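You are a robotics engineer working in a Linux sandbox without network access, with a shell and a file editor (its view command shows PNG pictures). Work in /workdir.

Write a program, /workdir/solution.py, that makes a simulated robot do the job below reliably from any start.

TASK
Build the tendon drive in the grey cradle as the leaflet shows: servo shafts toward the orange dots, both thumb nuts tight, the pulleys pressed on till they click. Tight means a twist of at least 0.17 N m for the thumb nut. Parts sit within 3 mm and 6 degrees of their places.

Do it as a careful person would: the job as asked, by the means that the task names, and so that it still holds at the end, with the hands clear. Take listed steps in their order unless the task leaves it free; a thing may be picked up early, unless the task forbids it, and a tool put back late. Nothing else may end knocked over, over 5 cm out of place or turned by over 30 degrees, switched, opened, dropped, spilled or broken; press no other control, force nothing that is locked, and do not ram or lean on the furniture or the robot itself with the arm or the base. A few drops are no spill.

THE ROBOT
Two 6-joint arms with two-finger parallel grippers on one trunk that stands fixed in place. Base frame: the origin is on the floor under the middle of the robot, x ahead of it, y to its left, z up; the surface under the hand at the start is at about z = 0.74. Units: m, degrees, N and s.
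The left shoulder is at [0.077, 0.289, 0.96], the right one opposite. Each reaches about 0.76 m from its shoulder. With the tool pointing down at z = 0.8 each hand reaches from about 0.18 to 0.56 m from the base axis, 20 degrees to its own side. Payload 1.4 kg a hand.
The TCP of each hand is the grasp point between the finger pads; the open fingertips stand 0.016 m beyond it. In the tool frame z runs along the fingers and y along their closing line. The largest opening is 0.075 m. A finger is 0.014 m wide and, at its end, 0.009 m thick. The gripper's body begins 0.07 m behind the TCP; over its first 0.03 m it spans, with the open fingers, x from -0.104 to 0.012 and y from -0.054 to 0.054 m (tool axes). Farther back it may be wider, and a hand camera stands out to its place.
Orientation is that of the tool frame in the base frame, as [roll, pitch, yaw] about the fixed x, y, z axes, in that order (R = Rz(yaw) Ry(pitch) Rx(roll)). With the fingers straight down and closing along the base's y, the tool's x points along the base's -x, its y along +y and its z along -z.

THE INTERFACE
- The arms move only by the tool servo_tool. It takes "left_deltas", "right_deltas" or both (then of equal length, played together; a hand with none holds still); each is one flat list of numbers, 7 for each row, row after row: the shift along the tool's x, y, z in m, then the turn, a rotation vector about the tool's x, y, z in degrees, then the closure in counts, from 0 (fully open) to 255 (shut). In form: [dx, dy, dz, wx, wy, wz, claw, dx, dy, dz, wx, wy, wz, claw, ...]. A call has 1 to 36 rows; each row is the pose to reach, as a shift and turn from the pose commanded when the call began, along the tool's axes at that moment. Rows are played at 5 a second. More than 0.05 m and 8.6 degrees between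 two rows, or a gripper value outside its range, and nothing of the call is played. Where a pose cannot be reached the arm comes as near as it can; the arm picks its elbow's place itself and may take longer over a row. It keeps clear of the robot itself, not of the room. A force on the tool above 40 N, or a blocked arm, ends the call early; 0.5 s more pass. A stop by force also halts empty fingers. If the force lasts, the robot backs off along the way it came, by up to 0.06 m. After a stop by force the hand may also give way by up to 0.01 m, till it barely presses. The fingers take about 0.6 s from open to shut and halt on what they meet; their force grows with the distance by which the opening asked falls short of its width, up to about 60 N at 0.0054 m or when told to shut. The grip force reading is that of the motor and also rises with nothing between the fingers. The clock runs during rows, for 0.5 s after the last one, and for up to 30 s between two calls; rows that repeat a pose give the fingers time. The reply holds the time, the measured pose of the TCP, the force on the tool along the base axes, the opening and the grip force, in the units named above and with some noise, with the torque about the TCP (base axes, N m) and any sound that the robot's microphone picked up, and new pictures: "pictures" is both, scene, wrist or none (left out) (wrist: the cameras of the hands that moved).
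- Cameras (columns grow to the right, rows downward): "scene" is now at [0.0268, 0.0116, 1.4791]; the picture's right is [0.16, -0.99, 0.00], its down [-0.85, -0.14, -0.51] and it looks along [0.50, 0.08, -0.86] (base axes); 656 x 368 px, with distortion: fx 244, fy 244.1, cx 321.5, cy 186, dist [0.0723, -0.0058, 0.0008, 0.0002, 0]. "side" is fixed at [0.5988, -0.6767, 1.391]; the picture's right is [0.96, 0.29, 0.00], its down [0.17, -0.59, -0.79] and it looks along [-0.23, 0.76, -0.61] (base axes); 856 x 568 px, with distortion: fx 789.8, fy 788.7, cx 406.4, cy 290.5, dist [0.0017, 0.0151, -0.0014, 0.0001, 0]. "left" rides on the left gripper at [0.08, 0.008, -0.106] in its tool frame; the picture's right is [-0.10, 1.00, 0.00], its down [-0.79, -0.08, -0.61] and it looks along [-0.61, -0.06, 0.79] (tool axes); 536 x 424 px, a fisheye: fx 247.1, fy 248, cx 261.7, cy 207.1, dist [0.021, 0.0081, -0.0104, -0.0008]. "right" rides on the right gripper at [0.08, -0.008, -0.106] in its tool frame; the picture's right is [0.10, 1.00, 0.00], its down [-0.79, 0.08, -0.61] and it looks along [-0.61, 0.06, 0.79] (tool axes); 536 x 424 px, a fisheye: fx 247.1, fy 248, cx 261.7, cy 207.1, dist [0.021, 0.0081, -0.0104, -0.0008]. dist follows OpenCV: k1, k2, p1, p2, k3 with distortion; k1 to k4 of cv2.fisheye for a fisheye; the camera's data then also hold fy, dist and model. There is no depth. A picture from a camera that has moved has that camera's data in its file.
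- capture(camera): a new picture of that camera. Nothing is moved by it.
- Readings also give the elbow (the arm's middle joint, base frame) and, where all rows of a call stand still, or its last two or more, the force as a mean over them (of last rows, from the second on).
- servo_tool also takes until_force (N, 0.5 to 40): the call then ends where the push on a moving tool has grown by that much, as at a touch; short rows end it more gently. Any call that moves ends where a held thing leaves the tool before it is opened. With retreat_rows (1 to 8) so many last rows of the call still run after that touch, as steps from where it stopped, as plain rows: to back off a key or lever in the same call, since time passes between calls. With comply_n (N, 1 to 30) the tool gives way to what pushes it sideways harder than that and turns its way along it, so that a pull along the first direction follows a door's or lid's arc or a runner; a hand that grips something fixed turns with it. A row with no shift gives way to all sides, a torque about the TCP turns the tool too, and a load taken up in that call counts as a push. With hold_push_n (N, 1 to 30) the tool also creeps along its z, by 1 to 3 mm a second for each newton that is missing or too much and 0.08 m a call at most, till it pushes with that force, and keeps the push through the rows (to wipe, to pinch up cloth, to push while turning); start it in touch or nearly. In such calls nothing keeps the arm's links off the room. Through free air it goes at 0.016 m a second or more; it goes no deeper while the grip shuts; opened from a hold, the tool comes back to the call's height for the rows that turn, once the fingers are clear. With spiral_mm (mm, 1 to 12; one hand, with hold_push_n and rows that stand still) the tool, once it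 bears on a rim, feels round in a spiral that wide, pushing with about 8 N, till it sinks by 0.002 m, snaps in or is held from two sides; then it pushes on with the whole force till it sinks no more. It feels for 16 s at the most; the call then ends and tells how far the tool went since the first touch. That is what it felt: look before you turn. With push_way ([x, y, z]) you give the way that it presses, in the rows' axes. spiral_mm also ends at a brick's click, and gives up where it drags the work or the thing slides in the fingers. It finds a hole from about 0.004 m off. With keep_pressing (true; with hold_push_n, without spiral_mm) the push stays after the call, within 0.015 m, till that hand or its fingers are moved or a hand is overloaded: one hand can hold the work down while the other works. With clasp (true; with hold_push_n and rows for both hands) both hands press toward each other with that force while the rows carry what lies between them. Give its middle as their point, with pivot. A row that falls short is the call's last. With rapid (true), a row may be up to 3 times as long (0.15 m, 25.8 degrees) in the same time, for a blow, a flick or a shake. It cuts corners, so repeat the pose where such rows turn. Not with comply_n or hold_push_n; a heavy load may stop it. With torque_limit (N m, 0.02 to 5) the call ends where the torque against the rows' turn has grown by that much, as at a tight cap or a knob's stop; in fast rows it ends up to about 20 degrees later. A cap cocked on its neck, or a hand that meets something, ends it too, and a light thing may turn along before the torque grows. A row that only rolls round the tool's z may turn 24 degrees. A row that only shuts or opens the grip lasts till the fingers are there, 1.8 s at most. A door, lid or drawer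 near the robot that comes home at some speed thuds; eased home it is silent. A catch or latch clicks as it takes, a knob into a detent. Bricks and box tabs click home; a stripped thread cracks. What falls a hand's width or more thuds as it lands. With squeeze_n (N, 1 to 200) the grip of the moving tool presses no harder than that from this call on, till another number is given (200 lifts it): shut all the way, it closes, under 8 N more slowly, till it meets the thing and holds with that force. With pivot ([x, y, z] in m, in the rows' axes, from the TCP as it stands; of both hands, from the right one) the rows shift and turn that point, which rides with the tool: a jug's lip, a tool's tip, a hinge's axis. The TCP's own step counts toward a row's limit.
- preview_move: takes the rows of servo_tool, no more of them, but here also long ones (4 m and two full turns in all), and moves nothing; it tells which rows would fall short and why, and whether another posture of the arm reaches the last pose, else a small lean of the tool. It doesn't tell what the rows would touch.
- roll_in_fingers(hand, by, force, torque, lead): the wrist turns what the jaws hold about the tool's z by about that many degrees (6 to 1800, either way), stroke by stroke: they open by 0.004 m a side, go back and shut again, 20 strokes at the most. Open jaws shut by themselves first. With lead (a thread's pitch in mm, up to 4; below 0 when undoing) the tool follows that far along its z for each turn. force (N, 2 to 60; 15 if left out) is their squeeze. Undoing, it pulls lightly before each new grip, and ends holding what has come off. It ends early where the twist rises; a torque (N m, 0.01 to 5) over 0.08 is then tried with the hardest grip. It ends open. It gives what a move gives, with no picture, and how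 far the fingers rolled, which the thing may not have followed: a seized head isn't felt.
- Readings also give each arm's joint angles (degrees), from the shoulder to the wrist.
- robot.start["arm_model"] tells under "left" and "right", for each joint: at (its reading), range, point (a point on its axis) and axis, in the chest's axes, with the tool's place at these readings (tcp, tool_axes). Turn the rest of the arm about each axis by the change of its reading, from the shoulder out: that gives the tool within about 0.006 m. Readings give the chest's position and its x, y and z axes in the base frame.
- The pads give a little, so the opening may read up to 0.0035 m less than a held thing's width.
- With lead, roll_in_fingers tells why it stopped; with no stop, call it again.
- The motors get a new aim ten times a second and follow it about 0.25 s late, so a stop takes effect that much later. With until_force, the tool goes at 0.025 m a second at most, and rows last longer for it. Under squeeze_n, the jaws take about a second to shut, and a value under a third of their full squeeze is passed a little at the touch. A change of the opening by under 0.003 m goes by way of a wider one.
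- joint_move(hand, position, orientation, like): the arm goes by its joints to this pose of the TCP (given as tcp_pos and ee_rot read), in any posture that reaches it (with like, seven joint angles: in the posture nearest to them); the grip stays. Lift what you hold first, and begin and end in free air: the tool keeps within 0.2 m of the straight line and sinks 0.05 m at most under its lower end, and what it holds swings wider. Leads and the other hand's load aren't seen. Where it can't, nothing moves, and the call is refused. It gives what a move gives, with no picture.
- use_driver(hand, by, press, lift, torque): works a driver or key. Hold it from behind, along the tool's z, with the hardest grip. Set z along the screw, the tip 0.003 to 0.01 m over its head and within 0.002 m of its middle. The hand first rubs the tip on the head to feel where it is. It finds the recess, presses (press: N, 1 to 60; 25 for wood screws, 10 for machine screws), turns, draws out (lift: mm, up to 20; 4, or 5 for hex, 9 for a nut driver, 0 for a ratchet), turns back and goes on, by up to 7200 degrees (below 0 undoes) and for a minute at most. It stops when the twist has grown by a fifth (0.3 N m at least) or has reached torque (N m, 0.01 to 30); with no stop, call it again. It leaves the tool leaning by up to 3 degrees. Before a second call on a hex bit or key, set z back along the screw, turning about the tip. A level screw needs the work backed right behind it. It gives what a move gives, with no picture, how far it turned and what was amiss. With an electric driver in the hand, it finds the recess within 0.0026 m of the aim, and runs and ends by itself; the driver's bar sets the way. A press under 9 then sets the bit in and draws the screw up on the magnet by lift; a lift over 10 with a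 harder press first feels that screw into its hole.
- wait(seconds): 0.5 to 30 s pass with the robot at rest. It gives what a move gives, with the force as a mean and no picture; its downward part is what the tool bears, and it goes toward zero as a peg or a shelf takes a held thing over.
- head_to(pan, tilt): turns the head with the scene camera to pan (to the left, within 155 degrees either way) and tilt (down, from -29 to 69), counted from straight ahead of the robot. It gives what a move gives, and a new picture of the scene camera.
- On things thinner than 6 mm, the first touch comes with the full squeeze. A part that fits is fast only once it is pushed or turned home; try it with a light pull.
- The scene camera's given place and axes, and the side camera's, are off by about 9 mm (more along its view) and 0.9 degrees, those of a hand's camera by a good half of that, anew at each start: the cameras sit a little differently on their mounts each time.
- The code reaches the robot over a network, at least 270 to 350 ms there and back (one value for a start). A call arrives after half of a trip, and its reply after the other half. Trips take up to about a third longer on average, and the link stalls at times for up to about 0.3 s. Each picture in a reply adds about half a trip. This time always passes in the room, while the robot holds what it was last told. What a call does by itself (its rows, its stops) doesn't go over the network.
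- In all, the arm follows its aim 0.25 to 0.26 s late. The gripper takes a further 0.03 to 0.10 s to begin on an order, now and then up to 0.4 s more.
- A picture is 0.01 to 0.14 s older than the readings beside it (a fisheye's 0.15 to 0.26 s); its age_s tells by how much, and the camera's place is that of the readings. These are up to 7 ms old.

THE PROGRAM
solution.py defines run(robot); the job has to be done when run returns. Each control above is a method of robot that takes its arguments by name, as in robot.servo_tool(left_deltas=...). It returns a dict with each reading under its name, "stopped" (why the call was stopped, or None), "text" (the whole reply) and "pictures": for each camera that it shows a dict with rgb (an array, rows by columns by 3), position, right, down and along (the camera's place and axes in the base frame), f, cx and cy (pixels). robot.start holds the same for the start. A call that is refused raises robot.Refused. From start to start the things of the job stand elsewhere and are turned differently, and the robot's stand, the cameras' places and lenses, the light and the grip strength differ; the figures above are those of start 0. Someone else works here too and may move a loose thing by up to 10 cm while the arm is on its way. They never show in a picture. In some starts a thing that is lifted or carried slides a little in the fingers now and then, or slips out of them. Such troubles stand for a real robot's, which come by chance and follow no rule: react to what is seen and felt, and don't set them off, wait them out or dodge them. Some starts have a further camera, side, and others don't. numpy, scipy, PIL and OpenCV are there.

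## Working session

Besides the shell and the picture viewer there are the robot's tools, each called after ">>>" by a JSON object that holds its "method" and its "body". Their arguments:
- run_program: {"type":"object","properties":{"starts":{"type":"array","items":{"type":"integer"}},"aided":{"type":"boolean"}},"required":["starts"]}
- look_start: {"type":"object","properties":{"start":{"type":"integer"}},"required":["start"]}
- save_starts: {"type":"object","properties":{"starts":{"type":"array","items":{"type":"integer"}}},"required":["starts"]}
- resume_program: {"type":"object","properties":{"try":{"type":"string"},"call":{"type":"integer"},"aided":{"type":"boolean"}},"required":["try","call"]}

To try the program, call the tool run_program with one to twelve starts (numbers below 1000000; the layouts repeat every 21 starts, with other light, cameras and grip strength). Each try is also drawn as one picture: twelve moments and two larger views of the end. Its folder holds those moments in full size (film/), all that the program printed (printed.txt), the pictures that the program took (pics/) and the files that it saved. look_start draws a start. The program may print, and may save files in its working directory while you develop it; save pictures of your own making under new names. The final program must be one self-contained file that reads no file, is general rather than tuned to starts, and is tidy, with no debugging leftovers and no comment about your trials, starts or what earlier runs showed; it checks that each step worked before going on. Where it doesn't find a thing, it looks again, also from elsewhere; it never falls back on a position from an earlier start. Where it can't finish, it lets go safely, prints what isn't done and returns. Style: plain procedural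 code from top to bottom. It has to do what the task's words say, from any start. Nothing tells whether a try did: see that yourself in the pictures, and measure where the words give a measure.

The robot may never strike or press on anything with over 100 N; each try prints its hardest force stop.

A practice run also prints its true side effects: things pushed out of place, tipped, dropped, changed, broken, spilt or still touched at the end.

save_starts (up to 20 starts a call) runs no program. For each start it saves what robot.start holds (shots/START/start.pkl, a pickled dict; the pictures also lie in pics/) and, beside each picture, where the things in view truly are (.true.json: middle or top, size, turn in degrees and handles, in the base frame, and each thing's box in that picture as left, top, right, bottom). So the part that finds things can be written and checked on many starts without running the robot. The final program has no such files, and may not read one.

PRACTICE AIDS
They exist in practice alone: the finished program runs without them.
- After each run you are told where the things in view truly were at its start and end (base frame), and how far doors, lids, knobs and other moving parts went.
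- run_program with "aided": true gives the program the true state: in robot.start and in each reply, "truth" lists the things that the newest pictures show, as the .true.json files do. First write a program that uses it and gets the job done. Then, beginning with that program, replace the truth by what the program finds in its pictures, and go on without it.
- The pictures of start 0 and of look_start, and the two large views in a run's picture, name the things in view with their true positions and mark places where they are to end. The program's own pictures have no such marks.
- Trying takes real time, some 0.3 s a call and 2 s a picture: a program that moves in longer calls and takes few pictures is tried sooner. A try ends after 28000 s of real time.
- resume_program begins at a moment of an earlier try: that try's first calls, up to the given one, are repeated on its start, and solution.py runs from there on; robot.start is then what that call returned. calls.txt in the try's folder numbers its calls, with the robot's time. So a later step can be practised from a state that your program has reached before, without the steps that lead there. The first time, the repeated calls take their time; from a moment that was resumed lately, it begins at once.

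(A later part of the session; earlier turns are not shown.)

>>> {"method": "run_program", "body": {"starts": [98,92,87,102,85,95,101,104,91,90,86,96], "aided": true}}

```text
start 98: the program ran to its end; ended at 1374 s after 669 calls; force stops 0; side effects: none; picture: runs/030_start98/film.png
truly, at the start (base frame, m): servo middle [0.469, 0.186, 0.765], turned 13.0 degrees; servo middle [0.429, -0.13, 0.765], turned 132.0 degrees; servo middle [0.399, 0.243, 0.765], turned 77.0 degrees; clamp plate middle [0.615, -0.006, 0.756], turned -84.0 degrees; thumb nut middle [0.401, 0.029, 0.746], turned -107.0 degrees; thumb nut middle [0.62, -0.199, 0.746], turned 174.0 degrees; tendon pulley middle [0.492, -0.156, 0.747], turned -119.0 degrees; tendon pulley middle [0.552, -0.176, 0.747], turned 173.0 degrees; tendon pulley middle [0.44, -0.269, 0.747], turned 27.0 degrees; folded orange t-shirt middle [0.516, -0.537, 0.792], turned -90.0 degrees; folded orange t-shirt middle [0.517, -0.542, 0.771], turned -89.0 degrees; folded orange t-shirt middle [0.516, -0.536, 0.75], turned -91.0 degrees; plate rest middle [0.615, -0.006, 0.747], turned -84.0 degrees
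truly, at the end (base frame, m): servo middle [0.486, 0.038, 0.771], turned -90.0 degrees; servo middle [0.486, 0.001, 0.771], turned 90.0 degrees; servo middle [0.486, -0.038, 0.771], turned -90.0 degrees; clamp plate middle [0.486, 0.0, 0.785], turned -90.0 degrees; thumb nut middle [0.486, -0.085, 0.794], turned 94.0 degrees; thumb nut middle [0.486, 0.085, 0.794], turned -123.0 degrees; tendon pulley middle [0.476, 0.0, 0.796], turned -70.0 degrees; tendon pulley middle [0.496, 0.038, 0.796], turned -130.0 degrees; tendon pulley middle [0.496, -0.038, 0.796], turned 83.0 degrees
The tendon drive is built.
calls 669 sim 1373.3 real 1577 cpu 143

start 92: the program ran to its end; ended at 1299 s after 640 calls; force stops 0; side effects: none; picture: runs/030_start92/film.png
truly, at the start (base frame, m): servo middle [0.574, 0.263, 0.765], turned -94.0 degrees; servo middle [0.627, 0.146, 0.765], turned -106.0 degrees; servo middle [0.537, 0.207, 0.765], turned 162.0 degrees; clamp plate middle [0.667, -0.085, 0.756], turned -85.0 degrees; thumb nut middle [0.45, 0.006, 0.746], turned -133.0 degrees; thumb nut middle [0.741, 0.105, 0.746], turned 60.0 degrees; tendon pulley middle [0.462, -0.186, 0.747], turned 66.0 degrees; tendon pulley middle [0.444, -0.068, 0.747], turned -160.0 degrees; tendon pulley middle [0.424, 0.083, 0.747], turned 24.0 degrees; folded orange t-shirt middle [0.566, -0.537, 0.792], turned -90.0 degrees; folded orange t-shirt middle [0.566, -0.542, 0.771], turned -89.0 degrees; folded orange t-shirt middle [0.566, -0.537, 0.75], turned -91.0 degrees
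truly, at the end (base frame, m): servo middle [0.536, 0.038, 0.771], turned -91.0 degrees; servo middle [0.536, -0.038, 0.771], turned -90.0 degrees; servo middle [0.536, 0.0, 0.771], turned 90.0 degrees; clamp plate middle [0.536, 0.0, 0.785], turned -91.0 degrees; thumb nut middle [0.536, 0.085, 0.794], turned 174.0 degrees; thumb nut middle [0.536, -0.085, 0.794], turned 146.0 degrees; tendon pulley middle [0.526, 0.0, 0.796], turned 178.0 degrees; tendon pulley middle [0.546, -0.038, 0.796], turned -100.0 degrees; tendon pulley middle [0.546, 0.038, 0.796], turned -56.0 degrees
the nut is not where it was
The tendon drive is built.
calls 640 sim 1299.3 real 1456 cpu 163

start 87: the program ran to its end; ended at 693 s after 247 calls; force stops 0; side effects: none; picture: runs/030_start87/film.png
truly, at the start (base frame, m): servo middle [0.388, -0.043, 0.765], turned 63.0 degrees; servo middle [0.469, 0.207, 0.765], turned 120.0 degrees; servo middle [0.393, 0.048, 0.765], turned 85.0 degrees; clamp plate middle [0.584, -0.053, 0.756], turned -103.0 degrees; thumb nut middle [0.676, -0.105, 0.746], turned -77.0 degrees; thumb nut middle [0.695, -0.004, 0.746], turned -34.0 degrees; tendon pulley middle [0.468, -0.169, 0.747], turned 13.0 degrees; tendon pulley middle [0.702, -0.167, 0.747], turned 69.0 degrees; tendon pulley middle [0.569, 0.125, 0.747], turned 1.0 degrees; plate rest middle [0.584, -0.053, 0.747], turned -103.0 degrees
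truly, at the end (base frame, m): servo middle [0.486, -0.038, 0.771], turned -90.0 degrees; servo middle [0.486, 0.038, 0.771], turned -90.0 degrees; servo middle [0.486, 0.0, 0.771], turned 90.0 degrees; clamp plate middle [0.543, -0.022, 0.753], turned -92.0 degrees; thumb nut middle [0.676, -0.105, 0.746], turned -77.0 degrees; thumb nut middle [0.695, -0.004, 0.746], turned -34.0 degrees; tendon pulley middle [0.468, -0.169, 0.747], turned 13.0 degrees; tendon pulley middle [0.702, -0.167, 0.747], turned 69.0 degrees; tendon pulley middle [0.569, 0.125, 0.747], turned 1.0 degrees
the right arm did not get there: stopped in row 8 (right hand): the held thing left the tool; the commanded pose is now the measured one
the plate has slipped out of the fingers
the plate is out of the hands' reach
the plate is out of the hands' reach
the plate is out of the hands' reach
the plate is out of the hands' reach
the plate is out of the hands' reach
the plate is out of the hands' reach
Not done: 1 x plate, 2 x nut, 3 x pulley
calls 247 sim 693.2 real 877 cpu 226

start 102: the program ran to its end; ended at 1138 s after 557 calls; force stops 0; side effects: none; picture: runs/030_start102/film.png
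truly, at the start (base frame, m): servo middle [0.324, 0.252, 0.765], turned -5.0 degrees; servo middle [0.4, 0.349, 0.765], turned -145.0 degrees; servo middle [0.583, 0.294, 0.765], turned 161.0 degrees; clamp plate middle [0.51, 0.067, 0.756], turned -88.0 degrees; thumb nut middle [0.405, -0.07, 0.746], turned -76.0 degrees; thumb nut middle [0.281, 0.13, 0.746], turned -138.0 degrees; tendon pulley middle [0.359, -0.152, 0.747], turned -65.0 degrees; tendon pulley middle [0.661, -0.049, 0.747], turned 136.0 degrees; tendon pulley middle [0.578, -0.045, 0.747], turned -81.0 degrees; folded orange t-shirt middle [0.416, -0.437, 0.792], turned -90.0 degrees; folded orange t-shirt middle [0.417, -0.442, 0.771], turned -89.0 degrees; folded orange t-shirt middle [0.416, -0.436, 0.75], turned -91.0 degrees; plate rest middle [0.51, 0.067, 0.747], turned -88.0 degrees
truly, at the end (base frame, m): servo middle [0.386, 0.1, 0.771], turned 90.0 degrees; servo middle [0.386, 0.138, 0.771], turned -90.0 degrees; servo middle [0.386, 0.062, 0.771], turned -90.0 degrees; clamp plate middle [0.386, 0.101, 0.785], turned -90.0 degrees; thumb nut middle [0.386, 0.015, 0.794], turned 122.0 degrees; thumb nut middle [0.386, 0.185, 0.794], turned -142.0 degrees; tendon pulley middle [0.376, 0.1, 0.796], turned 145.0 degrees; tendon pulley middle [0.396, 0.063, 0.796], turned -174.0 degrees; tendon pulley middle [0.396, 0.138, 0.796], turned -40.0 degrees; folded orange t-shirt middle [0.416, -0.437, 0.792], turned -90.0 degrees; folded orange t-shirt middle [0.417, -0.442, 0.771], turned -89.0 degrees; folded orange t-shirt middle [0.416, -0.436, 0.75], turned -91.0 degrees
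The tendon drive is built.
calls 557 sim 1137.8 real 1311 cpu 142

start 85: the program ran to its end; ended at 1382 s after 667 calls; force stops 0; side effects: none; picture: runs/030_start85/film.png
truly, at the start (base frame, m): servo middle [0.388, -0.049, 0.765], turned 69.0 degrees; servo middle [0.606, 0.22, 0.765], turned -130.0 degrees; servo middle [0.484, 0.24, 0.765], turned 38.0 degrees; clamp plate middle [0.634, 0.069, 0.756], turned -77.0 degrees; thumb nut middle [0.495, -0.104, 0.746], turned 57.0 degrees; thumb nut middle [0.432, -0.129, 0.746], turned -167.0 degrees; tendon pulley middle [0.652, -0.141, 0.747], turned 173.0 degrees; tendon pulley middle [0.634, -0.197, 0.747], turned -63.0 degrees; tendon pulley middle [0.5, -0.194, 0.747], turned 61.0 degrees; folded orange t-shirt middle [0.516, -0.487, 0.792], turned -90.0 degrees; folded orange t-shirt middle [0.517, -0.492, 0.771], turned -89.0 degrees; folded orange t-shirt middle [0.516, -0.486, 0.75], turned -91.0 degrees; plate rest middle [0.634, 0.069, 0.747], turned -77.0 degrees
truly, at the end (base frame, m): servo middle [0.486, 0.013, 0.771], turned -90.0 degrees; servo middle [0.486, 0.089, 0.771], turned -90.0 degrees; servo middle [0.486, 0.05, 0.771], turned 90.0 degrees; clamp plate middle [0.486, 0.05, 0.785], turned -90.0 degrees; thumb nut middle [0.486, 0.135, 0.794], turned 160.0 degrees; thumb nut middle [0.486, -0.035, 0.794], turned 166.0 degrees; tendon pulley middle [0.496, 0.089, 0.796], turned -77.0 degrees; tendon pulley middle [0.476, 0.05, 0.796], turned -3.0 degrees; tendon pulley middle [0.496, 0.013, 0.796], turned 120.0 degrees
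the left arm did not get there: stopped in row 5 (left hand): the held thing left the tool; the commanded pose is now the measured one
the plate is not where it was
The tendon drive is built.
calls 667 sim 1381.7 real 1527 cpu 207

start 95: the program ran to its end; ended at 436 s after 167 calls; force stops 0; side effects: none; picture: runs/030_start95/film.png
truly, at the start (base frame, m): servo middle [0.763, 0.372, 0.765], turned -54.0 degrees; servo middle [0.458, 0.41, 0.765], turned 86.0 degrees; servo middle [0.665, 0.336, 0.765], turned -126.0 degrees; clamp plate middle [0.625, 0.127, 0.756], turned -83.0 degrees; thumb nut middle [0.406, 0.247, 0.746], turned -172.0 degrees; thumb nut middle [0.553, 0.113, 0.746], turned 86.0 degrees; tendon pulley middle [0.379, 0.115, 0.747], turned 112.0 degrees; tendon pulley middle [0.521, 0.302, 0.747], turned 124.0 degrees; tendon pulley middle [0.488, -0.048, 0.747], turned -75.0 degrees; folded orange t-shirt middle [0.516, -0.387, 0.792], turned -90.0 degrees; folded orange t-shirt middle [0.516, -0.392, 0.771], turned -89.0 degrees; folded orange t-shirt middle [0.516, -0.387, 0.75], turned -91.0 degrees; plate rest middle [0.625, 0.127, 0.747], turned -83.0 degrees
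truly, at the end (base frame, m): servo middle [0.763, 0.372, 0.765], turned -54.0 degrees; servo middle [0.486, 0.15, 0.771], turned 90.0 degrees; servo middle [0.486, 0.188, 0.771], turned -90.0 degrees; clamp plate middle [0.625, 0.127, 0.756], turned -83.0 degrees; thumb nut middle [0.406, 0.247, 0.746], turned -172.0 degrees; thumb nut middle [0.553, 0.113, 0.746], turned 86.0 degrees; tendon pulley middle [0.379, 0.115, 0.747], turned 112.0 degrees; tendon pulley middle [0.521, 0.302, 0.747], turned 124.0 degrees; tendon pulley middle [0.488, -0.048, 0.747], turned -75.0 degrees; folded orange t-shirt middle [0.516, -0.387, 0.792], turned -90.0 degrees
the servo is out of the hands' reach
the servo is out of the hands' reach
the servo is out of the hands' reach
the servo is out of the hands' reach
the servo is out of the hands' reach
the servo is out of the hands' reach
the servo is out of the hands' reach
Not done: 1 x servo, 1 x plate, 2 x nut, 3 x pulley
calls 167 sim 436.2 real 584 cpu 105

start 101: the program ran to its end; ended at 1181 s after 600 calls; force stops 0; side effects: none; picture: runs/030_start101/film.png
truly, at the start (base frame, m): servo middle [0.526, 0.297, 0.765], turned 122.0 degrees; servo middle [0.37, 0.26, 0.765], turned 122.0 degrees; servo middle [0.647, 0.245, 0.765], turned -43.0 degrees; clamp plate middle [0.62, 0.046, 0.756], turned -114.0 degrees; thumb nut middle [0.363, -0.106, 0.746], turned -63.0 degrees; thumb nut middle [0.513, -0.01, 0.746], turned 174.0 degrees; tendon pulley middle [0.351, -0.055, 0.747], turned 80.0 degrees; tendon pulley middle [0.528, -0.094, 0.747], turned 78.0 degrees; tendon pulley middle [0.558, -0.148, 0.747], turned 26.0 degrees; folded orange t-shirt middle [0.466, -0.437,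 0.792], turned -90.0 degrees; plate rest middle [0.62, 0.046, 0.747], turned -114.0 degrees; folded orange t-shirt middle [0.466, -0.442, 0.771], turned -89.0 degrees; folded orange t-shirt middle [0.466, -0.437, 0.75], turned -91.0 degrees
truly, at the end (base frame, m): servo middle [0.436, 0.062, 0.771], turned -90.0 degrees; servo middle [0.436, 0.1, 0.771], turned 89.0 degrees; servo middle [0.436, 0.138, 0.771], turned -90.0 degrees; clamp plate middle [0.436, 0.1, 0.785], turned -90.0 degrees; thumb nut middle [0.436, 0.015, 0.794], turned -158.0 degrees; thumb nut middle [0.436, 0.185, 0.794], turned -65.0 degrees; tendon pulley middle [0.426, 0.1, 0.796], turned 102.0 degrees; tendon pulley middle [0.446, 0.062, 0.796], turned -171.0 degrees; tendon pulley middle [0.446, 0.138, 0.796], turned 58.0 degrees; folded orange t-shirt middle [0.466, -0.437, 0.792], turned -90.0 degrees; folded orange t-shirt middle [0.466, -0.442, 0.771], turned -89.0 degrees
The tendon drive is built.
calls 600 sim 1180.6 real 1426 cpu 130

start 104: the program ran to its end; ended at 1808 s after 938 calls; force stops 0; side effects: none; picture: runs/030_start104/film.png
truly, at the start (base frame, m): servo middle [0.595, 0.304, 0.765], turned -9.0 degrees; servo middle [0.443, 0.345, 0.765], turned 63.0 degrees; servo middle [0.478, 0.275, 0.765], turned 41.0 degrees; clamp plate middle [0.59, 0.105, 0.756], turned -77.0 degrees; thumb nut middle [0.61, -0.126, 0.746], turned -169.0 degrees; thumb nut middle [0.556, -0.155, 0.746], turned -131.0 degrees; tendon pulley middle [0.342, 0.045, 0.747], turned 35.0 degrees; tendon pulley middle [0.388, -0.051, 0.747], turned 15.0 degrees; tendon pulley middle [0.332, 0.187, 0.747], turned -92.0 degrees; folded orange t-shirt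 middle [0.466, -0.437, 0.792], turned -90.0 degrees; folded orange t-shirt middle [0.466, -0.442, 0.771], turned -89.0 degrees; folded orange t-shirt middle [0.466, -0.437, 0.75], turned -91.0 degrees; plate rest middle [0.59, 0.105, 0.747], turned -77.0 degrees
truly, at the end (base frame, m): servo middle [0.436, 0.062, 0.771], turned -90.0 degrees; servo middle [0.436, 0.1, 0.771], turned 90.0 degrees; servo middle [0.436, 0.138, 0.771], turned -90.0 degrees; clamp plate middle [0.436, 0.101, 0.785], turned -90.0 degrees; thumb nut middle [0.436, 0.185, 0.794], turned 62.0 degrees; thumb nut middle [0.436, 0.015, 0.794], turned -32.0 degrees; tendon pulley middle [0.446, 0.138, 0.796], turned 28.0 degrees; tendon pulley middle [0.446, 0.062, 0.796], turned 55.0 degrees; tendon pulley middle [0.426, 0.1, 0.796], turned -121.0 degrees; folded orange t-shirt middle [0.466, -0.437, 0.792], turned -90.0 degrees; folded orange t-shirt middle [0.466, -0.442, 0.771], turned -89.0 degrees
the pulley does not go in
the pulley does not sit in its place
the pulley does not go in
the pulley does not sit in its place
The tendon drive is built.
calls 938 sim 1807.7 real 2004 cpu 182

start 91: the program ran to its end; ended at 1255 s after 626 calls; force stops 0; side effects: none; picture: runs/030_start91/film.png
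truly, at the start (base frame, m): servo middle [0.332, -0.008, 0.765], turned -157.0 degrees; servo middle [0.502, 0.229, 0.765], turned 70.0 degrees; servo middle [0.637, 0.238, 0.765], turned -57.0 degrees; clamp plate middle [0.542, 0.094, 0.756], turned -72.0 degrees; thumb nut middle [0.558, -0.039, 0.746], turned 88.0 degrees; thumb nut middle [0.662, -0.011, 0.746], turned -4.0 degrees; tendon pulley middle [0.61, -0.222, 0.747], turned 61.0 degrees; tendon pulley middle [0.457, -0.239, 0.747], turned 163.0 degrees; tendon pulley middle [0.455, -0.152, 0.747], turned 171.0 degrees; plate rest middle [0.542, 0.094, 0.747], turned -72.0 degrees
truly, at the end (base frame, m): servo middle [0.436, 0.001, 0.771], turned 90.0 degrees; servo middle [0.436, -0.037, 0.771], turned -90.0 degrees; servo middle [0.436, 0.039, 0.771], turned -90.0 degrees; clamp plate middle [0.436, 0.0, 0.785], turned -90.0 degrees; thumb nut middle [0.436, -0.085, 0.794], turned 38.0 degrees; thumb nut middle [0.436, 0.085, 0.794], turned -140.0 degrees; tendon pulley middle [0.446, 0.039, 0.796], turned 118.0 degrees; tendon pulley middle [0.446, -0.037, 0.796], turned 171.0 degrees; tendon pulley middle [0.426, 0.0, 0.796], turned 168.0 degrees
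The tendon drive is built.
calls 626 sim 1254.4 real 1421 cpu 151

start 90: the program ran to its end; ended at 1235 s after 647 calls; force stops 0; side effects: none; picture: runs/030_start90/film.png
truly, at the start (base frame, m): servo middle [0.4, 0.368, 0.765], turned 11.0 degrees; servo middle [0.307, 0.319, 0.765], turned 135.0 degrees; servo middle [0.294, 0.233, 0.765], turned 122.0 degrees; clamp plate middle [0.563, 0.197, 0.756], turned -59.0 degrees; thumb nut middle [0.312, -0.043, 0.746], turned 44.0 degrees; thumb nut middle [0.607, -0.086, 0.746], turned 130.0 degrees; tendon pulley middle [0.318, 0.017, 0.747], turned 169.0 degrees; tendon pulley middle [0.583, 0.053, 0.747], turned -4.0 degrees; tendon pulley middle [0.455, -0.047, 0.747], turned 16.0 degrees; folded orange t-shirt middle [0.416, -0.387, 0.792], turned -90.0 degrees; folded orange t-shirt middle [0.416, -0.392, 0.771], turned -89.0 degrees; folded orange t-shirt middle [0.416, -0.387, 0.75], turned -91.0 degrees; plate rest middle [0.563, 0.197, 0.747], turned -59.0 degrees
truly, at the end (base frame, m): servo middle [0.386, 0.15, 0.771], turned 90.0 degrees; servo middle [0.386, 0.188, 0.771], turned -90.0 degrees; servo middle [0.386, 0.112, 0.771], turned -90.0 degrees; clamp plate middle [0.385, 0.15, 0.785], turned -90.0 degrees; thumb nut middle [0.386, 0.235, 0.794], turned 116.0 degrees; thumb nut middle [0.386, 0.065, 0.794], turned -153.0 degrees; tendon pulley middle [0.376, 0.15, 0.796], turned -30.0 degrees; tendon pulley middle [0.396, 0.112, 0.796], turned -51.0 degrees; tendon pulley middle [0.395, 0.188, 0.797], turned -152.0 degrees; folded orange t-shirt middle [0.416, -0.387, 0.792], turned -90.0 degrees; folded orange t-shirt middle [0.416, -0.392,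 0.771], turned -89.0 degrees; folded orange t-shirt middle [0.416, -0.387, 0.75], turned -91.0 degrees
the pulley does not sit in its place
The tendon drive is built.
calls 647 sim 1234.5 real 1394 cpu 114

start 86: the program ran to its end; ended at 1191 s after 621 calls; force stops 0; side effects: none; picture: runs/030_start86/film.png
truly, at the start (base frame, m): servo middle [0.511, 0.019, 0.765], turned 23.0 degrees; servo middle [0.324, 0.02, 0.765], turned 157.0 degrees; servo middle [0.404, 0.173, 0.765], turned -60.0 degrees; clamp plate middle [0.581, 0.0, 0.756], turned -90.0 degrees; thumb nut middle [0.583, -0.151, 0.746], turned -154.0 degrees; thumb nut middle [0.644, 0.072, 0.746], turned -23.0 degrees; tendon pulley middle [0.371, -0.158, 0.747], turned -128.0 degrees; tendon pulley middle [0.585, -0.268, 0.747], turned 123.0 degrees; tendon pulley middle [0.52, 0.157, 0.747], turned -56.0 degrees; plate rest middle [0.581, 0.0, 0.747], turned -90.0 degrees
truly, at the end (base frame, m): servo middle [0.436, -0.037, 0.771], turned -90.0 degrees; servo middle [0.436, 0.0, 0.771], turned 90.0 degrees; servo middle [0.436, 0.039, 0.771], turned -90.0 degrees; clamp plate middle [0.436, 0.001, 0.785], turned -90.0 degrees; thumb nut middle [0.436, -0.085, 0.794], turned 171.0 degrees; thumb nut middle [0.436, 0.085, 0.794], turned 176.0 degrees; tendon pulley middle [0.446, -0.037, 0.796], turned 35.0 degrees; tendon pulley middle [0.426, 0.0, 0.796], turned -147.0 degrees; tendon pulley middle [0.446, 0.039, 0.796], turned 124.0 degrees
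The tendon drive is built.
calls 621 sim 1190.4 real 1440 cpu 128

start 96: the program ran to its end; ended at 1229 s after 599 calls; force stops 0; side effects: none; picture: runs/030_start96/film.png
truly, at the start (base frame, m): servo middle [0.396, -0.06, 0.765], turned 28.0 degrees; servo middle [0.386, 0.046, 0.765], turned 149.0 degrees; servo middle [0.572, 0.03, 0.765], turned 7.0 degrees; clamp plate middle [0.666, 0.019, 0.756], turned -67.0 degrees; thumb nut middle [0.609, 0.241, 0.746], turned -17.0 degrees; thumb nut middle [0.527, -0.147, 0.746], turned 113.0 degrees; tendon pulley middle [0.454, 0.195, 0.747], turned -125.0 degrees; tendon pulley middle [0.465, -0.178, 0.747], turned -177.0 degrees; tendon pulley middle [0.365, -0.173, 0.747], turned 81.0 degrees; plate rest middle [0.666, 0.019, 0.747], turned -67.0 degrees
truly, at the end (base frame, m): servo middle [0.486, -0.038, 0.771], turned -90.0 degrees; servo middle [0.486, 0.0, 0.771], turned 90.0 degrees; servo middle [0.486, 0.039, 0.771], turned -90.0 degrees; clamp plate middle [0.486, 0.0, 0.785], turned -90.0 degrees; thumb nut middle [0.486, 0.085, 0.794], turned 41.0 degrees; thumb nut middle [0.486, -0.085, 0.794], turned 179.0 degrees; tendon pulley middle [0.496, 0.039, 0.796], turned -118.0 degrees; tendon pulley middle [0.476, 0.0, 0.796], turned 172.0 degrees; tendon pulley middle [0.496, -0.038, 0.796], turned -81.0 degrees
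the hand stopped short of the table
The tendon drive is built.
calls 599 sim 1229.0 real 1399 cpu 131
```

```bash
cd /workdir && echo == 87 && sed -n '/CHECKPOINT plate/,$p' runs/030_start87/notes.txt | grep -v -E "settled|survey" | cut -c1-200 | head -50; echo == 95; grep -E "MOVE|inspect|solved" runs/030_start95/notes.txt | cut -c1-200 | sed -n 5,20p
```

```text
== 87
176 388s CHECKPOINT plate
179 396s MOVE plate [592. -51.] -12 right tilt 40/-20/r-0/s0 width 46.8 -> 0 [490.   3.] 1 cost 8.3
181 406s     lies [0.99] False
181 406s   inspect 0.99 [-2.5  3.2 -0. ] 0 (0, 0, 0)
181 406s MOVE plate [589. -48.] -12 right tilt 40/-20/r0/s0 width 46.8 -> 0 [490.   3.] 1 cost 8.3
183 410s   sight 0.81 [-0.2 -1.1 -0. ] ERR [ 0.2 -0.9  1. ] true [ 98.  -53.   13.5] tilt 0
189 419s   sight 0.92 0.94 [ 0.3  2.1 -1.5] [ 0.3  2.2 -1.6] ERR [ 0.5  1.3 -0.6] true [ 98.  -53.   13.5] tilt 0
191 422s   gripped 45.3 46.8 29.7 [-0.7 -0.6 -1.7]
192 424s CHECKPOINT held
193 426s     SHORT 6.2 0.7 ['stopped in row 8 (right hand): the held thing left the tool; the commanded pose is now the measured one']
193 426s SETBACK the right arm did not get there: stopped in row 8 (right hand): the held thing left the tool; the commanded pose is now the measured one
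194 428s SETBACK the plate has slipped out of the fingers
199 438s CHECKPOINT plate
200 439s MOVE plate [548. -20.] -1 left tilt -20/-40/r0/s0 width 46.8 -> 0 [490.   3.] 1 cost inf
202 459s     lies [0.74, 0.9, 0.9] False
202 459s   inspect 0.9 [-1.7 -0.8 -5.1] 10 (0, 0, 0)
202 459s MOVE plate [547. -21.] -1 left tilt -19/-40/r10/s0 width 46.8 -> 0 [490.   3.] 1 cost inf
202 459s SETBACK the plate is out of the hands' reach
207 482s CHECKPOINT plate
208 483s MOVE plate [547. -21.] -1 left tilt -19/-40/r10/s0 width 46.8 -> 0 [490.   3.] 1 cost inf
210 503s     lies [0.92, 0.92, 0.91] False
210 503s   inspect 0.92 [0.6 0.2 0.2] 0 (0, 0, 0)
210 503s MOVE plate [548. -20.] -1 left tilt -19/-40/r10/s0 width 46.8 -> 0 [490.   3.] 1 cost inf
210 503s SETBACK the plate is out of the hands' reach
215 525s CHECKPOINT plate
216 527s MOVE plate [548. -20.] -1 left tilt -19/-40/r10/s0 width 46.8 -> 0 [490.   3.] 1 cost inf
218 547s     lies [0.93, 0.93, 0.92] False
218 547s   inspect 0.93 [ 0.  -0.1  0.1] 0 (0, 0, 0)
218 547s MOVE plate [548. -21.] -1 left tilt -19/-40/r10/s0 width 46.8 -> 0 [490.   3.] 1 cost inf
218 547s SETBACK the plate is out of the hands' reach
223 570s CHECKPOINT plate
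224 571s MOVE plate [548. -21.] -1 left tilt -19/-40/r10/s0 width 46.8 -> 0 [490.   3.] 1 cost inf
226 590s     lies [0.92, 0.92, 0.92] False
226 590s   inspect 0.92 [ 0.1  0.  -0.4] 0 (0, 0, 0)
226 590s MOVE plate [548. -21.] -1 left tilt -19/-40/r10/s0 width 46.8 -> 0 [490.   3.] 1 cost inf
226 590s SETBACK the plate is out of the hands' reach
231 612s CHECKPOINT plate
232 613s MOVE plate [548. -21.] -1 left tilt -19/-40/r10/s0 width 46.8 -> 0 [490.   3.] 1 cost inf
234 631s     lies [0.92, 0.92, 0.92] False
234 631s   inspect 0.92 [0.  0.2 0.2] 0 (0, 0, 0)
234 631s MOVE plate [548. -20.] -1 left tilt -19/-40/r10/s0 width 46.8 -> 0 [490.   3.] 1 cost inf
234 631s SETBACK the plate is out of the hands' reach
239 651s CHECKPOINT plate
240 652s MOVE plate [548. -20.] -1 left tilt -19/-40/r10/s0 width 46.8 -> 0 [490.   3.] 1 cost inf
242 670s     lies [0.92, 0.92, 0.92] False
242 670s   inspect 0.92 [-0.4 -0.2 -0.1] 0 (0, 0, 0)
242 670s MOVE plate [548. -21.] -1 left tilt -19/-40/r10/s0 width 46.8 -> 0 [490.   3.] 1 cost inf
242 670s SETBACK the plate is out of the hands' reach
247 693s CHECKPOINT end
== 95
19 57s   solved [488.9 151.1] [ 0.8 -0.3 -0.1 -0.3  0.1  0.8  3.2  1.  -0.1  0.2 -1.7  1.9 -2.4] worst 1.3
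22 67s   solved [488.6 150.9] [ 0.6 -0.2 -0.1 -0.2  0.   0.8  3.   1.1 -0.   0.1 -1.5  2.  -2.1] worst 1.3
26 78s MOVE servo [457. 412.] 175 left tilt -0 width 19.6 -> 1 [489. 151.] -179 cost 0.9
28 88s   inspect 0.78 [ 0.9  2.4 -0. ] 2 (0, 0, 0)
28 88s MOVE servo [458. 414.] 177 left tilt -0 width 19.6 -> 1 [489. 151.] -179 cost 0.9
55 136s MOVE servo [667. 342.] -40 left tilt 45 width 19.6 -> None [384. 328.] 60 cost 13.9
57 146s   inspect 0.82 [ 3.  -1.9  0. ] 5 (0, 0, 0)
57 146s MOVE servo [669. 340.] -35 left tilt 45 width 19.6 -> None [384. 328.] 60 cost 13.9
77 186s MOVE servo [384. 328.] 60 left tilt -0 width 19.6 -> 2 [488. 189.] 1 cost 5.7
79 195s   inspect 0.87 [-11.3  -6.7   0. ] 0 (0, 0, 0)
79 195s MOVE servo [373. 321.] 60 left tilt -0 width 19.6 -> 2 [488. 189.] 1 cost 5.7
105 243s MOVE servo [764. 379.] 34 left tilt 55 width 19.6 -> None [384. 328.] 60 cost 21.1
108 257s   inspect 0.72 [8.8 2.7 0. ] 5 (0, 0, 0)
108 257s MOVE servo [773. 382.] 39 left tilt -0 width 19.6 -> 0 [489. 113.] 1 cost inf
114 272s MOVE servo [773. 382.] 39 left tilt -0 width 19.6 -> 0 [489. 113.] 1 cost inf
117 286s   inspect 0.71 [0.5 0.1 0. ] 0 (0, 0, 0)
```

```bash
cd /workdir && echo == 90 && grep -n -B32 -A22 "SETBACK" runs/030_start90/notes.txt | grep -v -E "settled|survey" | cut -c1-200
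```

```text
== 90
224-512 979s     table 0.9 [-0.5, 1.8, 3.1]
225-514 981s   sight 0.7 0.77 [-0.1  0.8 -0. ] [-0.   0.4 -0.1] ERR [-4.2  0.8 -0.1] true [ -67. -133.    0.] tilt 0
227-519 988s   gripped 26.8 28.1 27.8 [-0.2 -1.3 -0. ]
228-520 990s CHECKPOINT held
229-524 1003s     work 0.74 [-0.6 -1.  -0.2] [ 0.2 -0.1 -0.1]
230-524 1003s     load [0.59, 0.49, 0.03, 0.05] [ 0.3 -0.   1.7] [0.1 0.1 0. ] gap 26.8 ERR [-1.6 -0.9  1.9] true [-10.   0.  78.] tilt 1
231-526 1006s     work 0.76 [ 0.2 -0.3  0.1] [ 0.  -0.1 -0.1]
232-526 1006s     load [0.78, 0.58, 0.77, 0.02] [ 0.3 -0.   1.8] [0.1 0.1 0. ] gap 26.8 ERR [-1.6 -1.1  1.9] true [-10.   0.  60.] tilt 1
234-530 1012s     lined [-5.   1.4  8.3] [ 0.8  0.3 -0.1] F [0.4, -0.8, 0.2] 
235-532 1015s     landed [-3.9  1.3  7.4] [ 0.8  0.3 -0.1] F [0.0, -0.4, 3.6] 
236-533 1018s     pressed [-4.6  1.   4. ] [ 1.   0.1 -0.3] F [-1.1, 0.9, 19.4] 
237-535 1021s     work 0.74 [0.2 0.7 0.5] [-0.  -0.1  0.2]
238-535 1021s     load [0.77, 0.03] [1.  0.1 0. ] [ 0.1 -0.  -0. ] gap 26.8 ERR [-1.9  0.1  0.6] true [-11.   2.  55.] tilt 1
239-535 1021s     stuck [-3.   2.1  6.6] [0.5 0.4 0. ] F [0.8, -0.5, 2.9] 
241-537 1024s     lined [ 1.1 -1.4  9.6] [-0.2  0.1 -0.1] F [-1.1, 1.8, -0.1] 
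242-539 1027s     landed [ 2.  -0.5  6.6] [-0.2 -0.   0. ] F [-0.9, -0.5, 2.5] 
243-540 1030s     pressed [ 1.3 -0.9  2.8] [-0.1 -0.1  0. ] F [-0.7, 1.5, 18.3] 
244-542 1033s     work 0.74 [0.5 0.3 0.1] [-0.  -0.1  0.2]
245-542 1033s     load [0.78, 0.59] [ 0.6 -0.1  0. ] [ 0.1  0.  -0. ] gap 26.8 ERR [-0.6 -0.   0.1] true [-7. -1. 55.] tilt 1
246-542 1033s     stuck [ 2.5 -1.   6.1] [-0.3 -0.   0.2] F [0.8, 0.5, 1.6] 
248-544 1036s     lined [-0.7 -0.5  9.8] [-0.1  0.2 -0.1] F [1.8, -0.4, 0.2] 
249-546 1039s     landed [-0.7  0.5  2.7] [-0.  -0.2  0.1] F [0.0, 0.9, 0.8] 
250-547 1042s     pressed [-0.3  1.  -2.6] [ 0.2 -0.4  0. ] F [-1.1, 1.6, 15.3] 
251-549 1045s     work 0.72 [ 0.4 -0.6 -0.6] [-0.  -0.1 -0.1]
252-549 1045s     load [0.47, 0.72] [ 0.3 -0.1 -6. ] [ 0.1 -0.  -0. ] gap 26.8 ERR [-0.7  0.3 -0.6] true [-9.  0. 49.] tilt 1
253-549 1045s     stuck [ 0.3  0.3 -0.6] [-0.  -0.3 -0.1] F [0.9, 1.7, 0.2] 
254-553 1051s     work 0.74 [-0.5  1.2  0. ] [ 0.1 -0.  -0. ]
255-553 1051s   check [0.95, 0.95, 0.83] [0.  0.1 0. ] [ 0.5  0.4 -0. ] ERR [-1. -0. -1.] true [-9.  0. 50.] tilt 0
256:553 1051s SETBACK the pulley does not sit in its place
257-558 1061s CHECKPOINT pulley
258-560 1066s     work 0.74 [0.4 0.5 0.1] [ 0.1 -0.1  0. ]
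259-560 1066s   check [0.97, 0.97, 0.8] [0.2 0.1 0.1] [0.5 0.2 0. ] ERR [-1. -0. -1.] true [-9.  0. 50.] tilt 0
261-563 1071s   gripped 27.1 28.1 28.4 [-0.7  0.2  0.7]
262-566 1076s     work 0.73 [0.1 0.1 0.2] [ 0.2 -0.1  0.1]
263-566 1076s     load [0.87, 0.86, 0.86, 0.04] [-0.  -0.1  0. ] [ 0. -0. -0.] gap 27.1 ERR [-1.3  0.6 -0.4] true [-6. -2. 84.] tilt 1
264-568 1079s     work 0.74 [ 0.1 -0.3 -0.1] [ 0.1 -0.1 -0. ]
265-568 1079s     load [0.81, 0.77, 0.81, 0.75] [-0.  -0.1 -0. ] [ 0.1  0.  -0. ] gap 27.1 ERR [-0.5  0.6 -0.4] true [-13.   0.  61.] tilt 0
267-572 1085s     lined [-0.4 -0.3  9.7] [-0.  -0.1 -0.1] F [0.3, 0.0, 1.0] 
268-574 1088s     landed [-0.5  1.5  1.2] [ 0.4 -0.   0.1] F [-1.2, -0.3, -0.2] 
269-575 1090s     pressed [ 0.7  2.5 -3.4] [ 0.3 -0.6  0.3] F [3.5, -1.2, 15.8] click
270-579 1096s     work 0.74 [ 0.4  0.1 -0.3] [-0.  -0.1  0.1]
271-579 1096s   check [0.97, 0.93, 0.63] [-0.2 -0.4 -0.2] [0.7 0.5 0. ] ERR [-1. -0.  0.] true [-9.  0. 49.] tilt 0
272-579 1096s CHECKPOINT pulley
274-582 1103s MOVE pulley [458. -45.] 0 left tilt -0 width 28.1 -> 2 [389. 192.] -99 cost 2.9
275-584 1112s     lies [0.98] -0.34
276-584 1112s   inspect 0.98 [-4.8  0.9 -0. ] 0 (0, 0, 0)
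277-584 1112s MOVE pulley [453. -44.] 0 left tilt -0 width 28.1 -> 2 [389. 192.] -99 cost 2.3
278-586 1118s   sight 0.98 [-0.2  1.8  0. ] ERR [-1.6 -1.3  0. ] true [  70. -197.    0.] tilt 0
```

```bash
cd /workdir && echo == 90 && tail -22 runs/030_start90/notes.txt | grep -v -E "settled|survey" | cut -c1-200; echo == 104;  sed -n '/CHECKPOINT pulley/,$p' runs/030_start104/notes.txt | grep -E "MOVE|landed|pressed|stuck|SETB|check|gripped| load" | cut -c1-170 | awk 'NR>10' | head -90
```

```text
== 90
618 1176s MOVE pulley [587.  61.] 0 left tilt 30 width 28.1 -> 0 [391. 116.] -79 cost 5.3
620 1184s     lies [0.88] -0.37
620 1184s   inspect 0.88 [-5.6 -3.4  0. ] 0 (0, 0, 0)
620 1184s MOVE pulley [581.  58.] 0 left tilt 25 width 28.1 -> 0 [391. 116.] -69 cost 5.0
622 1189s   sight 0.88 [ 0.2 -0.   0. ] ERR [ 0.7 -4.1  0. ] true [198. -97.   0.] tilt 0
625 1195s     table 1.7 [1.2, -1.3, 4.6]
627 1197s   sight 0.47 0.52 [ 0.5  1.6 -0. ] [ 0.1  0.1 -0. ] ERR [-0.7 -3.2 -0. ] true [198. -97.   0.] tilt 0
629 1200s   gripped 26.8 28.1 28.4 [-1.3 -0.9 -0.5]
630 1202s CHECKPOINT held
632 1207s     work 0.93 [ 0.2  1.4 -0.4] [ 0.2 -0.   0.1]
632 1207s     load [0.8, 0.05, 0.8, 0.05] [-0.1 -0.1 -0.4] [-0. -0. -0.] gap 26.8 ERR [-1.6  0.5  0.4] true [ 11. -36.  77.] tilt 1
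634 1210s     work 0.87 [ 0.2 -0.4  0.4] [ 0.1  0.  -0. ]
634 1210s     load [0.83, 0.05, 0.83, 0.03] [-0.  -0.1 -0.4] [-0.  0. -0.] gap 26.8 ERR [-1.2  0.7 -0.1] true [ 10. -39.  63.] tilt 0
638 1216s     lined [-0.2  0.1 10.7] [-0.   0.  -0.1] F [-0.8, 1.6, 0.4] 
640 1220s     landed [-0.8  0.2  2.5] [-0.   0.3  0. ] F [0.9, -0.1, 1.2] 
641 1223s     pressed [-2.5  2.3 -3. ] [-0.   0.5  0. ] F [-1.7, 0.1, 14.9] click
645 1228s     work 0.85 [-0.7 -0.4 -0.5] [-0.   0.  -0.2]
645 1228s   check [0.78, 0.77, 0.68] [ 0.   0.3 -0.3] [ 0.1  0.8 -0. ] ERR [-1.  0.  0.] true [ 11. -38.  49.] tilt 0
647 1234s CHECKPOINT end
== 104
514 1021s     pressed [-1.5 -1.6 -4. ] [-0.3 -0.9  0. ] F [-0.8, 0.6, 14.1] click
518 1026s   check [0.88, 0.85, 0.55] [ 0.1 -0.1  0. ] [-0.1  1.2 -0. ] ERR [0. 0. 0.] true [-10.   0.  49.] tilt 0
522 1037s MOVE pulley [336.  53.] 0 left tilt 0 width 28.1 -> 2 [438. 146.] -99 cost 1.6
525 1049s MOVE pulley [335.  50.] 0 left tilt -0 width 28.1 -> 2 [438. 146.] -99 cost 1.6
537 1069s   gripped 26.7 28.1 30.3 [ 0.4  1.3 -0.9]
540 1074s     load [0.61, 0.61, 0.6, 0.26] [-0.4 -0.1 -1.9] [-0. -0. -0.] gap 26.6 ERR [ 0.  -1.  -0.4] true [11. 37. 80.] tilt 1
542 1077s     load [0.43, 0.46, 0.41, 0.3] [-0.4  0.  -2.1] [ 0. -0.  0.] gap 26.6 ERR [ 0.1 -0.4 -1.2] true [ 9. 39. 62.] tilt 0
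548 1086s     landed [-0.6 -1.1  4.1] [-0.2 -0.1 -0.1] F [3.2, -1.8, 2.9] 
549 1089s     pressed [-2.  -3.1 -3.1] [-0.7 -1.2 -0.2] F [2.1, 0.6, 16.7] 
551 1093s     load [0.23, 0.28] [-2.9  0.1 -0. ] [-0.  -0.1 -0. ] gap 26.6 ERR [0.2 1.7 4.5] true [10. 39. 50.] tilt 1
551 1093s     stuck [-0.5 -0.3  5.5] [-0.4 -0.6  0. ] F [-0.5, 1.1, -0.2] 
557 1102s     landed [-0.1 -0.3  4.8] [-0.2 -0.5 -0.2] F [-2.1, 0.9, 0.9] 
558 1105s     pressed [-1.3 -2.6  1.3] [-0.6 -1.1 -0.3] F [-0.2, 0.9, 17.4] 
560 1108s     load [0.24, 0.29] [-3.4  0.2 -0. ] [-0.  -0.1 -0. ] gap 26.6 ERR [1.2 3.  5.4] true [ 9. 38. 50.] tilt 1
560 1108s     stuck [-0.6 -0.4  6.5] [-0.3 -0.7 -0.1] F [2.0, -0.8, 1.9] 
565 1116s     landed [-0.3 -0.2  6.6] [-0.   0.1  0. ] F [2.8, -2.0, 2.9] 
566 1119s     pressed [-1.7 -2.5  2.7] [-0.6 -1.1 -0.1] F [0.5, 0.6, 18.1] 
568 1122s     load [0.23, 0.29] [-0.2 -0.  -6. ] [ 0. -0. -0.] gap 26.6 ERR [-0.3 -0.3 -0.6] true [10. 38. 50.] tilt 1
568 1122s     stuck [-0.4 -0.6  6.4] [-0.3 -0.6  0.1] F [-0.1, 0.3, 2.8] 
575 1133s     landed [-0.3 -0.4  6.7] [-0.1  0.1  0.2] F [-2.1, 1.3, 2.5] 
576 1136s     pressed [-1.6 -2.6  3.2] [-0.7 -0.9  0.2] F [1.5, 0.2, 19.1] 
578 1140s     load [0.22, 0.29] [ 0.3 -0.  -6. ] [ 0. -0. -0.] gap 26.6 ERR [-0.3 -0.8 -1.1] true [10. 38. 50.] tilt 0
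578 1140s     stuck [-0.3 -0.6  5.9] [-0.2 -0.3  0.3] F [0.5, 0.1, 3.6] 
583 1147s     landed [0.1 1.5 5.8] [-0.  -0.1 -0. ] F [0.8, -1.1, 3.1] 
584 1150s     pressed [-1.6 -1.4  2.3] [-0.7 -1.1 -0.2] F [1.6, 0.5, 17.2] 
586 1154s     load [0.24, 0.29] [-3.2  0.2 -0. ] [-0.  -0.1 -0. ] gap 26.6 ERR [1.3 2.9 4.9] true [ 9. 38. 50.] tilt 1
586 1154s     stuck [-0.5 -0.3  5.9] [-0.4 -0.6 -0.2] F [1.6, -1.0, 2.1] 
593 1165s     landed [0.7 0.8 6.4] [-0.4 -0.2  0.2] F [6.4, -4.5, 2.2] 
594 1168s     pressed [-1.4 -1.5  2.3] [-0.8 -1.1 -0. ] F [0.5, 1.5, 17.6] 
596 1172s     load [0.23, 0.29] [-3.2  0.2 -0. ] [-0.  -0.1 -0. ] gap 26.6 ERR [0.6 1.9 4.8] true [10. 39. 50.] tilt 1
596 1172s     stuck [-0.2 -0.3  5.9] [-0.6 -0.6  0.1] F [-1.2, 0.7, 1.8] 
603 1182s     landed [-0.4  0.   5.9] [-0.1 -0.1 -0.1] F [0.8, -0.2, 4.6] 
604 1185s     pressed [-2.1 -2.3  2.3] [-0.6 -1.3 -0.3] F [2.4, -1.1, 18.2] 
606 1188s     load [0.23, 0.29] [-3.3  0.2 -0. ] [-0.  -0.1 -0. ] gap 26.6 ERR [1.3 2.1 5.1] true [ 9. 39. 50.] tilt 1
606 1188s     stuck [-0.5 -0.2  6.1] [-0.2 -0.7 -0.1] F [1.2, -0.2, 2.4] 
613 1199s     landed [-0.5 -1.2  6.7] [-0.   0.5  0. ] F [-1.0, 0.7, 1.6] 
614 1202s     pressed [-1.8 -2.5  2.8] [-0.6 -0.5  0.1] F [-0.4, 2.1, 18.1] 
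616 1206s     load [0.24, 0.3] [-3.   0.2 -0. ] [-0.  -0.1 -0. ] gap 26.6 ERR [1.2 2.4 4. ] true [ 9. 38. 51.] tilt 0
616 1206s     stuck [-0.5 -0.6  6. ] [-0.3  0.1  0.3] F [-3.1, 2.9, 2.0] 
620 1212s     landed [0.4 1.6 5.6] [-0.2 -0.4 -0.2] F [1.3, -1.3, 3.9] 
621 1216s     pressed [-1.2 -0.3  2.2] [-0.7 -1.2 -0.3] F [-2.0, 0.8, 18.2] 
623 1219s     load [0.23, 0.28] [-3.1  0.2 -0. ] [-0.  -0.1 -0. ] gap 26.6 ERR [1.1 1.8 4.6] true [ 9. 39. 50.] tilt 1
623 1219s     stuck [-0.6 -0.2  5.7] [-0.2 -0.7 -0.2] F [0.3, 1.2, 2.8] 
629 1228s     landed [-1.  -0.7  5.6] [-0.1 -0.3 -0.3] F [-5.8, 3.1, 2.8] 
630 1231s     pressed [-1.9 -1.9  2.2] [-0.7 -1.2 -0.2] F [-0.9, 1.0, 17.7] 
632 1235s     load [0.23, 0.28] [-3.1  0.2 -0. ] [-0.  -0.1 -0. ] gap 26.6 ERR [1.2 1.8 4.7] true [ 9. 39. 50.] tilt 0
632 1235s     stuck [-0.6 -0.2  5.7] [-0.5 -0.4 -0.1] F [-1.0, 1.0, 1.4] 
636 1242s     landed [-0.4 -0.8  6. ] [-0.2  0.1  0.1] F [2.1, 0.6, 1.7] 
637 1245s     pressed [-1.6 -2.1  2.1] [-0.7 -0.9  0.1] F [-1.3, 2.0, 18.2] 
639 1248s     load [0.23, 0.29] [ 0.2 -0.  -6. ] [ 0.  0. -0.] gap 26.6 ERR [-0.5 -0.7 -1.1] true [10. 38. 50.] tilt 0
639 1248s     stuck [-0.5 -0.5  5.9] [-0.1 -0.1  0.1] F [0.6, -0.1, 2.8] 
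644 1256s     landed [-0.2  1.5  5.6] [ 0.1 -0.1  0. ] F [-4.4, 2.4, 2.9] 
645 1259s     pressed [-1.9 -1.3  1.7] [-0.6 -0.9 -0.2] F [0.2, 1.1, 20.5] 
647 1263s     load [0.24, 0.29] [-3.3  0.2 -0. ] [-0.  -0.1 -0. ] gap 26.6 ERR [1.2 2.  5. ] true [ 9. 39. 50.] tilt 1
647 1263s     stuck [-0.6 -0.2  6. ] [-0.3 -0.6 -0.1] F [-0.9, 0.6, 1.0] 
648 1265s SETBACK the pulley does not go in
651 1270s     load [0.4, 0.76] [ 0. -0. -6.] [-0.  -0.2 -0. ] gap 26.6 ERR [ 0.1 -1.4  0.7] true [-94. -56.  50.] tilt 0
662 1292s MOVE pulley [335.  51.] -130 left tilt -0 width 28.1 -> 2 [438. 146.] -99 cost 1.6
665 1304s MOVE pulley [334.  51.] -130 left tilt -0 width 28.1 -> 2 [438. 146.] -99 cost 1.6
674 1319s   gripped 26.6 28.1 28.9 [ 0.8 -0.5  0.9]
677 1324s     load [0.63, 0.56, 0.64, 0.24] [-0.1 -0.1 -0.6] [0. 0. 0.] gap 26.6 ERR [-0.  -0.2  0.3] true [11. 37. 81.] tilt 1
679 1328s     load [0.49, 0.47, 0.49, 0.18] [-0.1 -0.  -0.6] [ 0. -0.  0.] gap 26.6 ERR [0.4 0.3 0.4] true [ 8. 38. 61.] tilt 0
685 1337s     landed [ 0.2 -1.2  5.7] [ 0.1 -0.2  0. ] F [0.9, -0.1, 1.2] 
686 1340s     pressed [-2.1 -2.5 -3.6] [-0.7 -1.  -0.1] F [2.0, -0.2, 15.5] 
688 1344s     load [0.2, 0.33] [ 0.2 -0.  -6. ] [ 0. -0.  0.] gap 26.6 ERR [ 0.4 -0.7 -0.2] true [ 9. 39. 49.] tilt 1
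688 1344s     stuck [-0.7  0.2 -0.2] [-0.5 -0.6  0.3] F [-2.8, 1.4, -0.1] 
692 1350s   check [0.82, 0.8, 0.61] [-0.6 -0.2  0.2] [-0.1  0.8  0. ] ERR [ 0.  0. -1.] true [10. 38. 50.] tilt 0
692 1350s SETBACK the pulley does not sit in its place
701 1372s   check [0.83, 0.78, 0.69] [-0.8 -0.2  0.2] [-0.   0.8  0. ] ERR [ 0.  0. -1.] true [10. 38. 50.] tilt 0
707 1381s   gripped 26.7 28.1 30.1 [0.4 1.5 2.3]
710 1385s     load [0.58, 0.58, 0.43, 0.27] [-0.1 -0.1 -0.4] [-0. -0. -0.] gap 26.6 ERR [-0.4 -1.8 -2. ] true [11. 38. 86.] tilt 0
712 1389s     load [0.43, 0.44, 0.33, 0.26] [-0.1 -0.  -0.6] [ 0. -0. -0.] gap 26.6 ERR [-0.4 -1.  -2.6] true [10. 39. 64.] tilt 0
718 1398s     landed [-0.6 -0.5  3.8] [-0.  -0.2 -0.1] F [-0.7, 0.2, 2.9] 
719 1401s     pressed [-2.8 -3.4 -4.9] [-0.6 -1.  -0.2] F [0.3, -0.2, 14.3] 
721 1405s     load [0.23, 0.28] [-3.4  0.1 -0. ] [ 0. -0. -0.] gap 26.6 ERR [1.1 1.6 3.5] true [ 9. 39. 51.] tilt 1
721 1405s     stuck [-0.7 -0.8  5.5] [-0.6 -0.7  0. ] F [-1.2, 1.2, -0.5] 
726 1412s     landed [0.8 0.5 9.3] [ 0.1 -0.1  0.1] F [-1.7, 1.1, 4.8] 
727 1416s     pressed [-0.   1.1  3.5] [-0.1 -0.2  0.1] F [-1.7, 1.2, 16.6] 
729 1419s     load [0.07, 0.17] [ 0.5  0.1 -6. ] [ 0.  -0.1  0. ] gap 26.6 ERR [-0.4 -1.1 -1.7] true [10. 39. 51.] tilt 11
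729 1419s     stuck [-0.4  0.3  6.3] [-0.  -0.4  0.1] F [0.7, -0.1, 1.9] 
736 1430s     landed [-0.3 -0.   5.9] [-0.1  0.   0.1] F [-0.2, 1.4, 4.9] 
737 1433s     pressed [-1.7 -1.4  2.4] [-0.5 -1.2  0. ] F [-1.0, 0.3, 17.5] 
739 1436s     load [0.06, 0.17] [ 0.4  0.  -6. ] [ 0.  -0.1  0. ] gap 26.6 ERR [-0.3 -1.1 -1.6] true [10. 39. 51.] tilt 12
739 1436s     stuck [-0.3  0.2  6.4] [-0.3 -0.6  0.2] F [-2.8, 1.6, 2.1] 
746 1447s     landed [-0.3 -0.4  6.7] [-0.1  0.1  0. ] F [1.3, -1.1, 3.0] 
747 1450s     pressed [-2.  -2.4  3. ] [-0.8 -0.7  0.1] F [1.8, 0.3, 19.8] 
749 1453s     load [0.07, 0.17] [ 0.7  0.  -6. ] [ 0.  -0.1  0. ] gap 26.6 ERR [-0.5 -1.4 -2.1] true [10. 39. 51.] tilt 11
749 1453s     stuck [-0.4  0.2  5.9] [-0.3 -0.2  0.2] F [-0.2, 0.9, 2.8] 
754 1461s     landed [-0.1  1.2  5.8] [-0.3 -0.  -0. ] F [0.3, 0.4, 2.7] 
755 1464s     pressed [-1.5 -1.   2.2] [-0.6 -1.  -0.1] F [3.1, 0.0, 18.6] 
```

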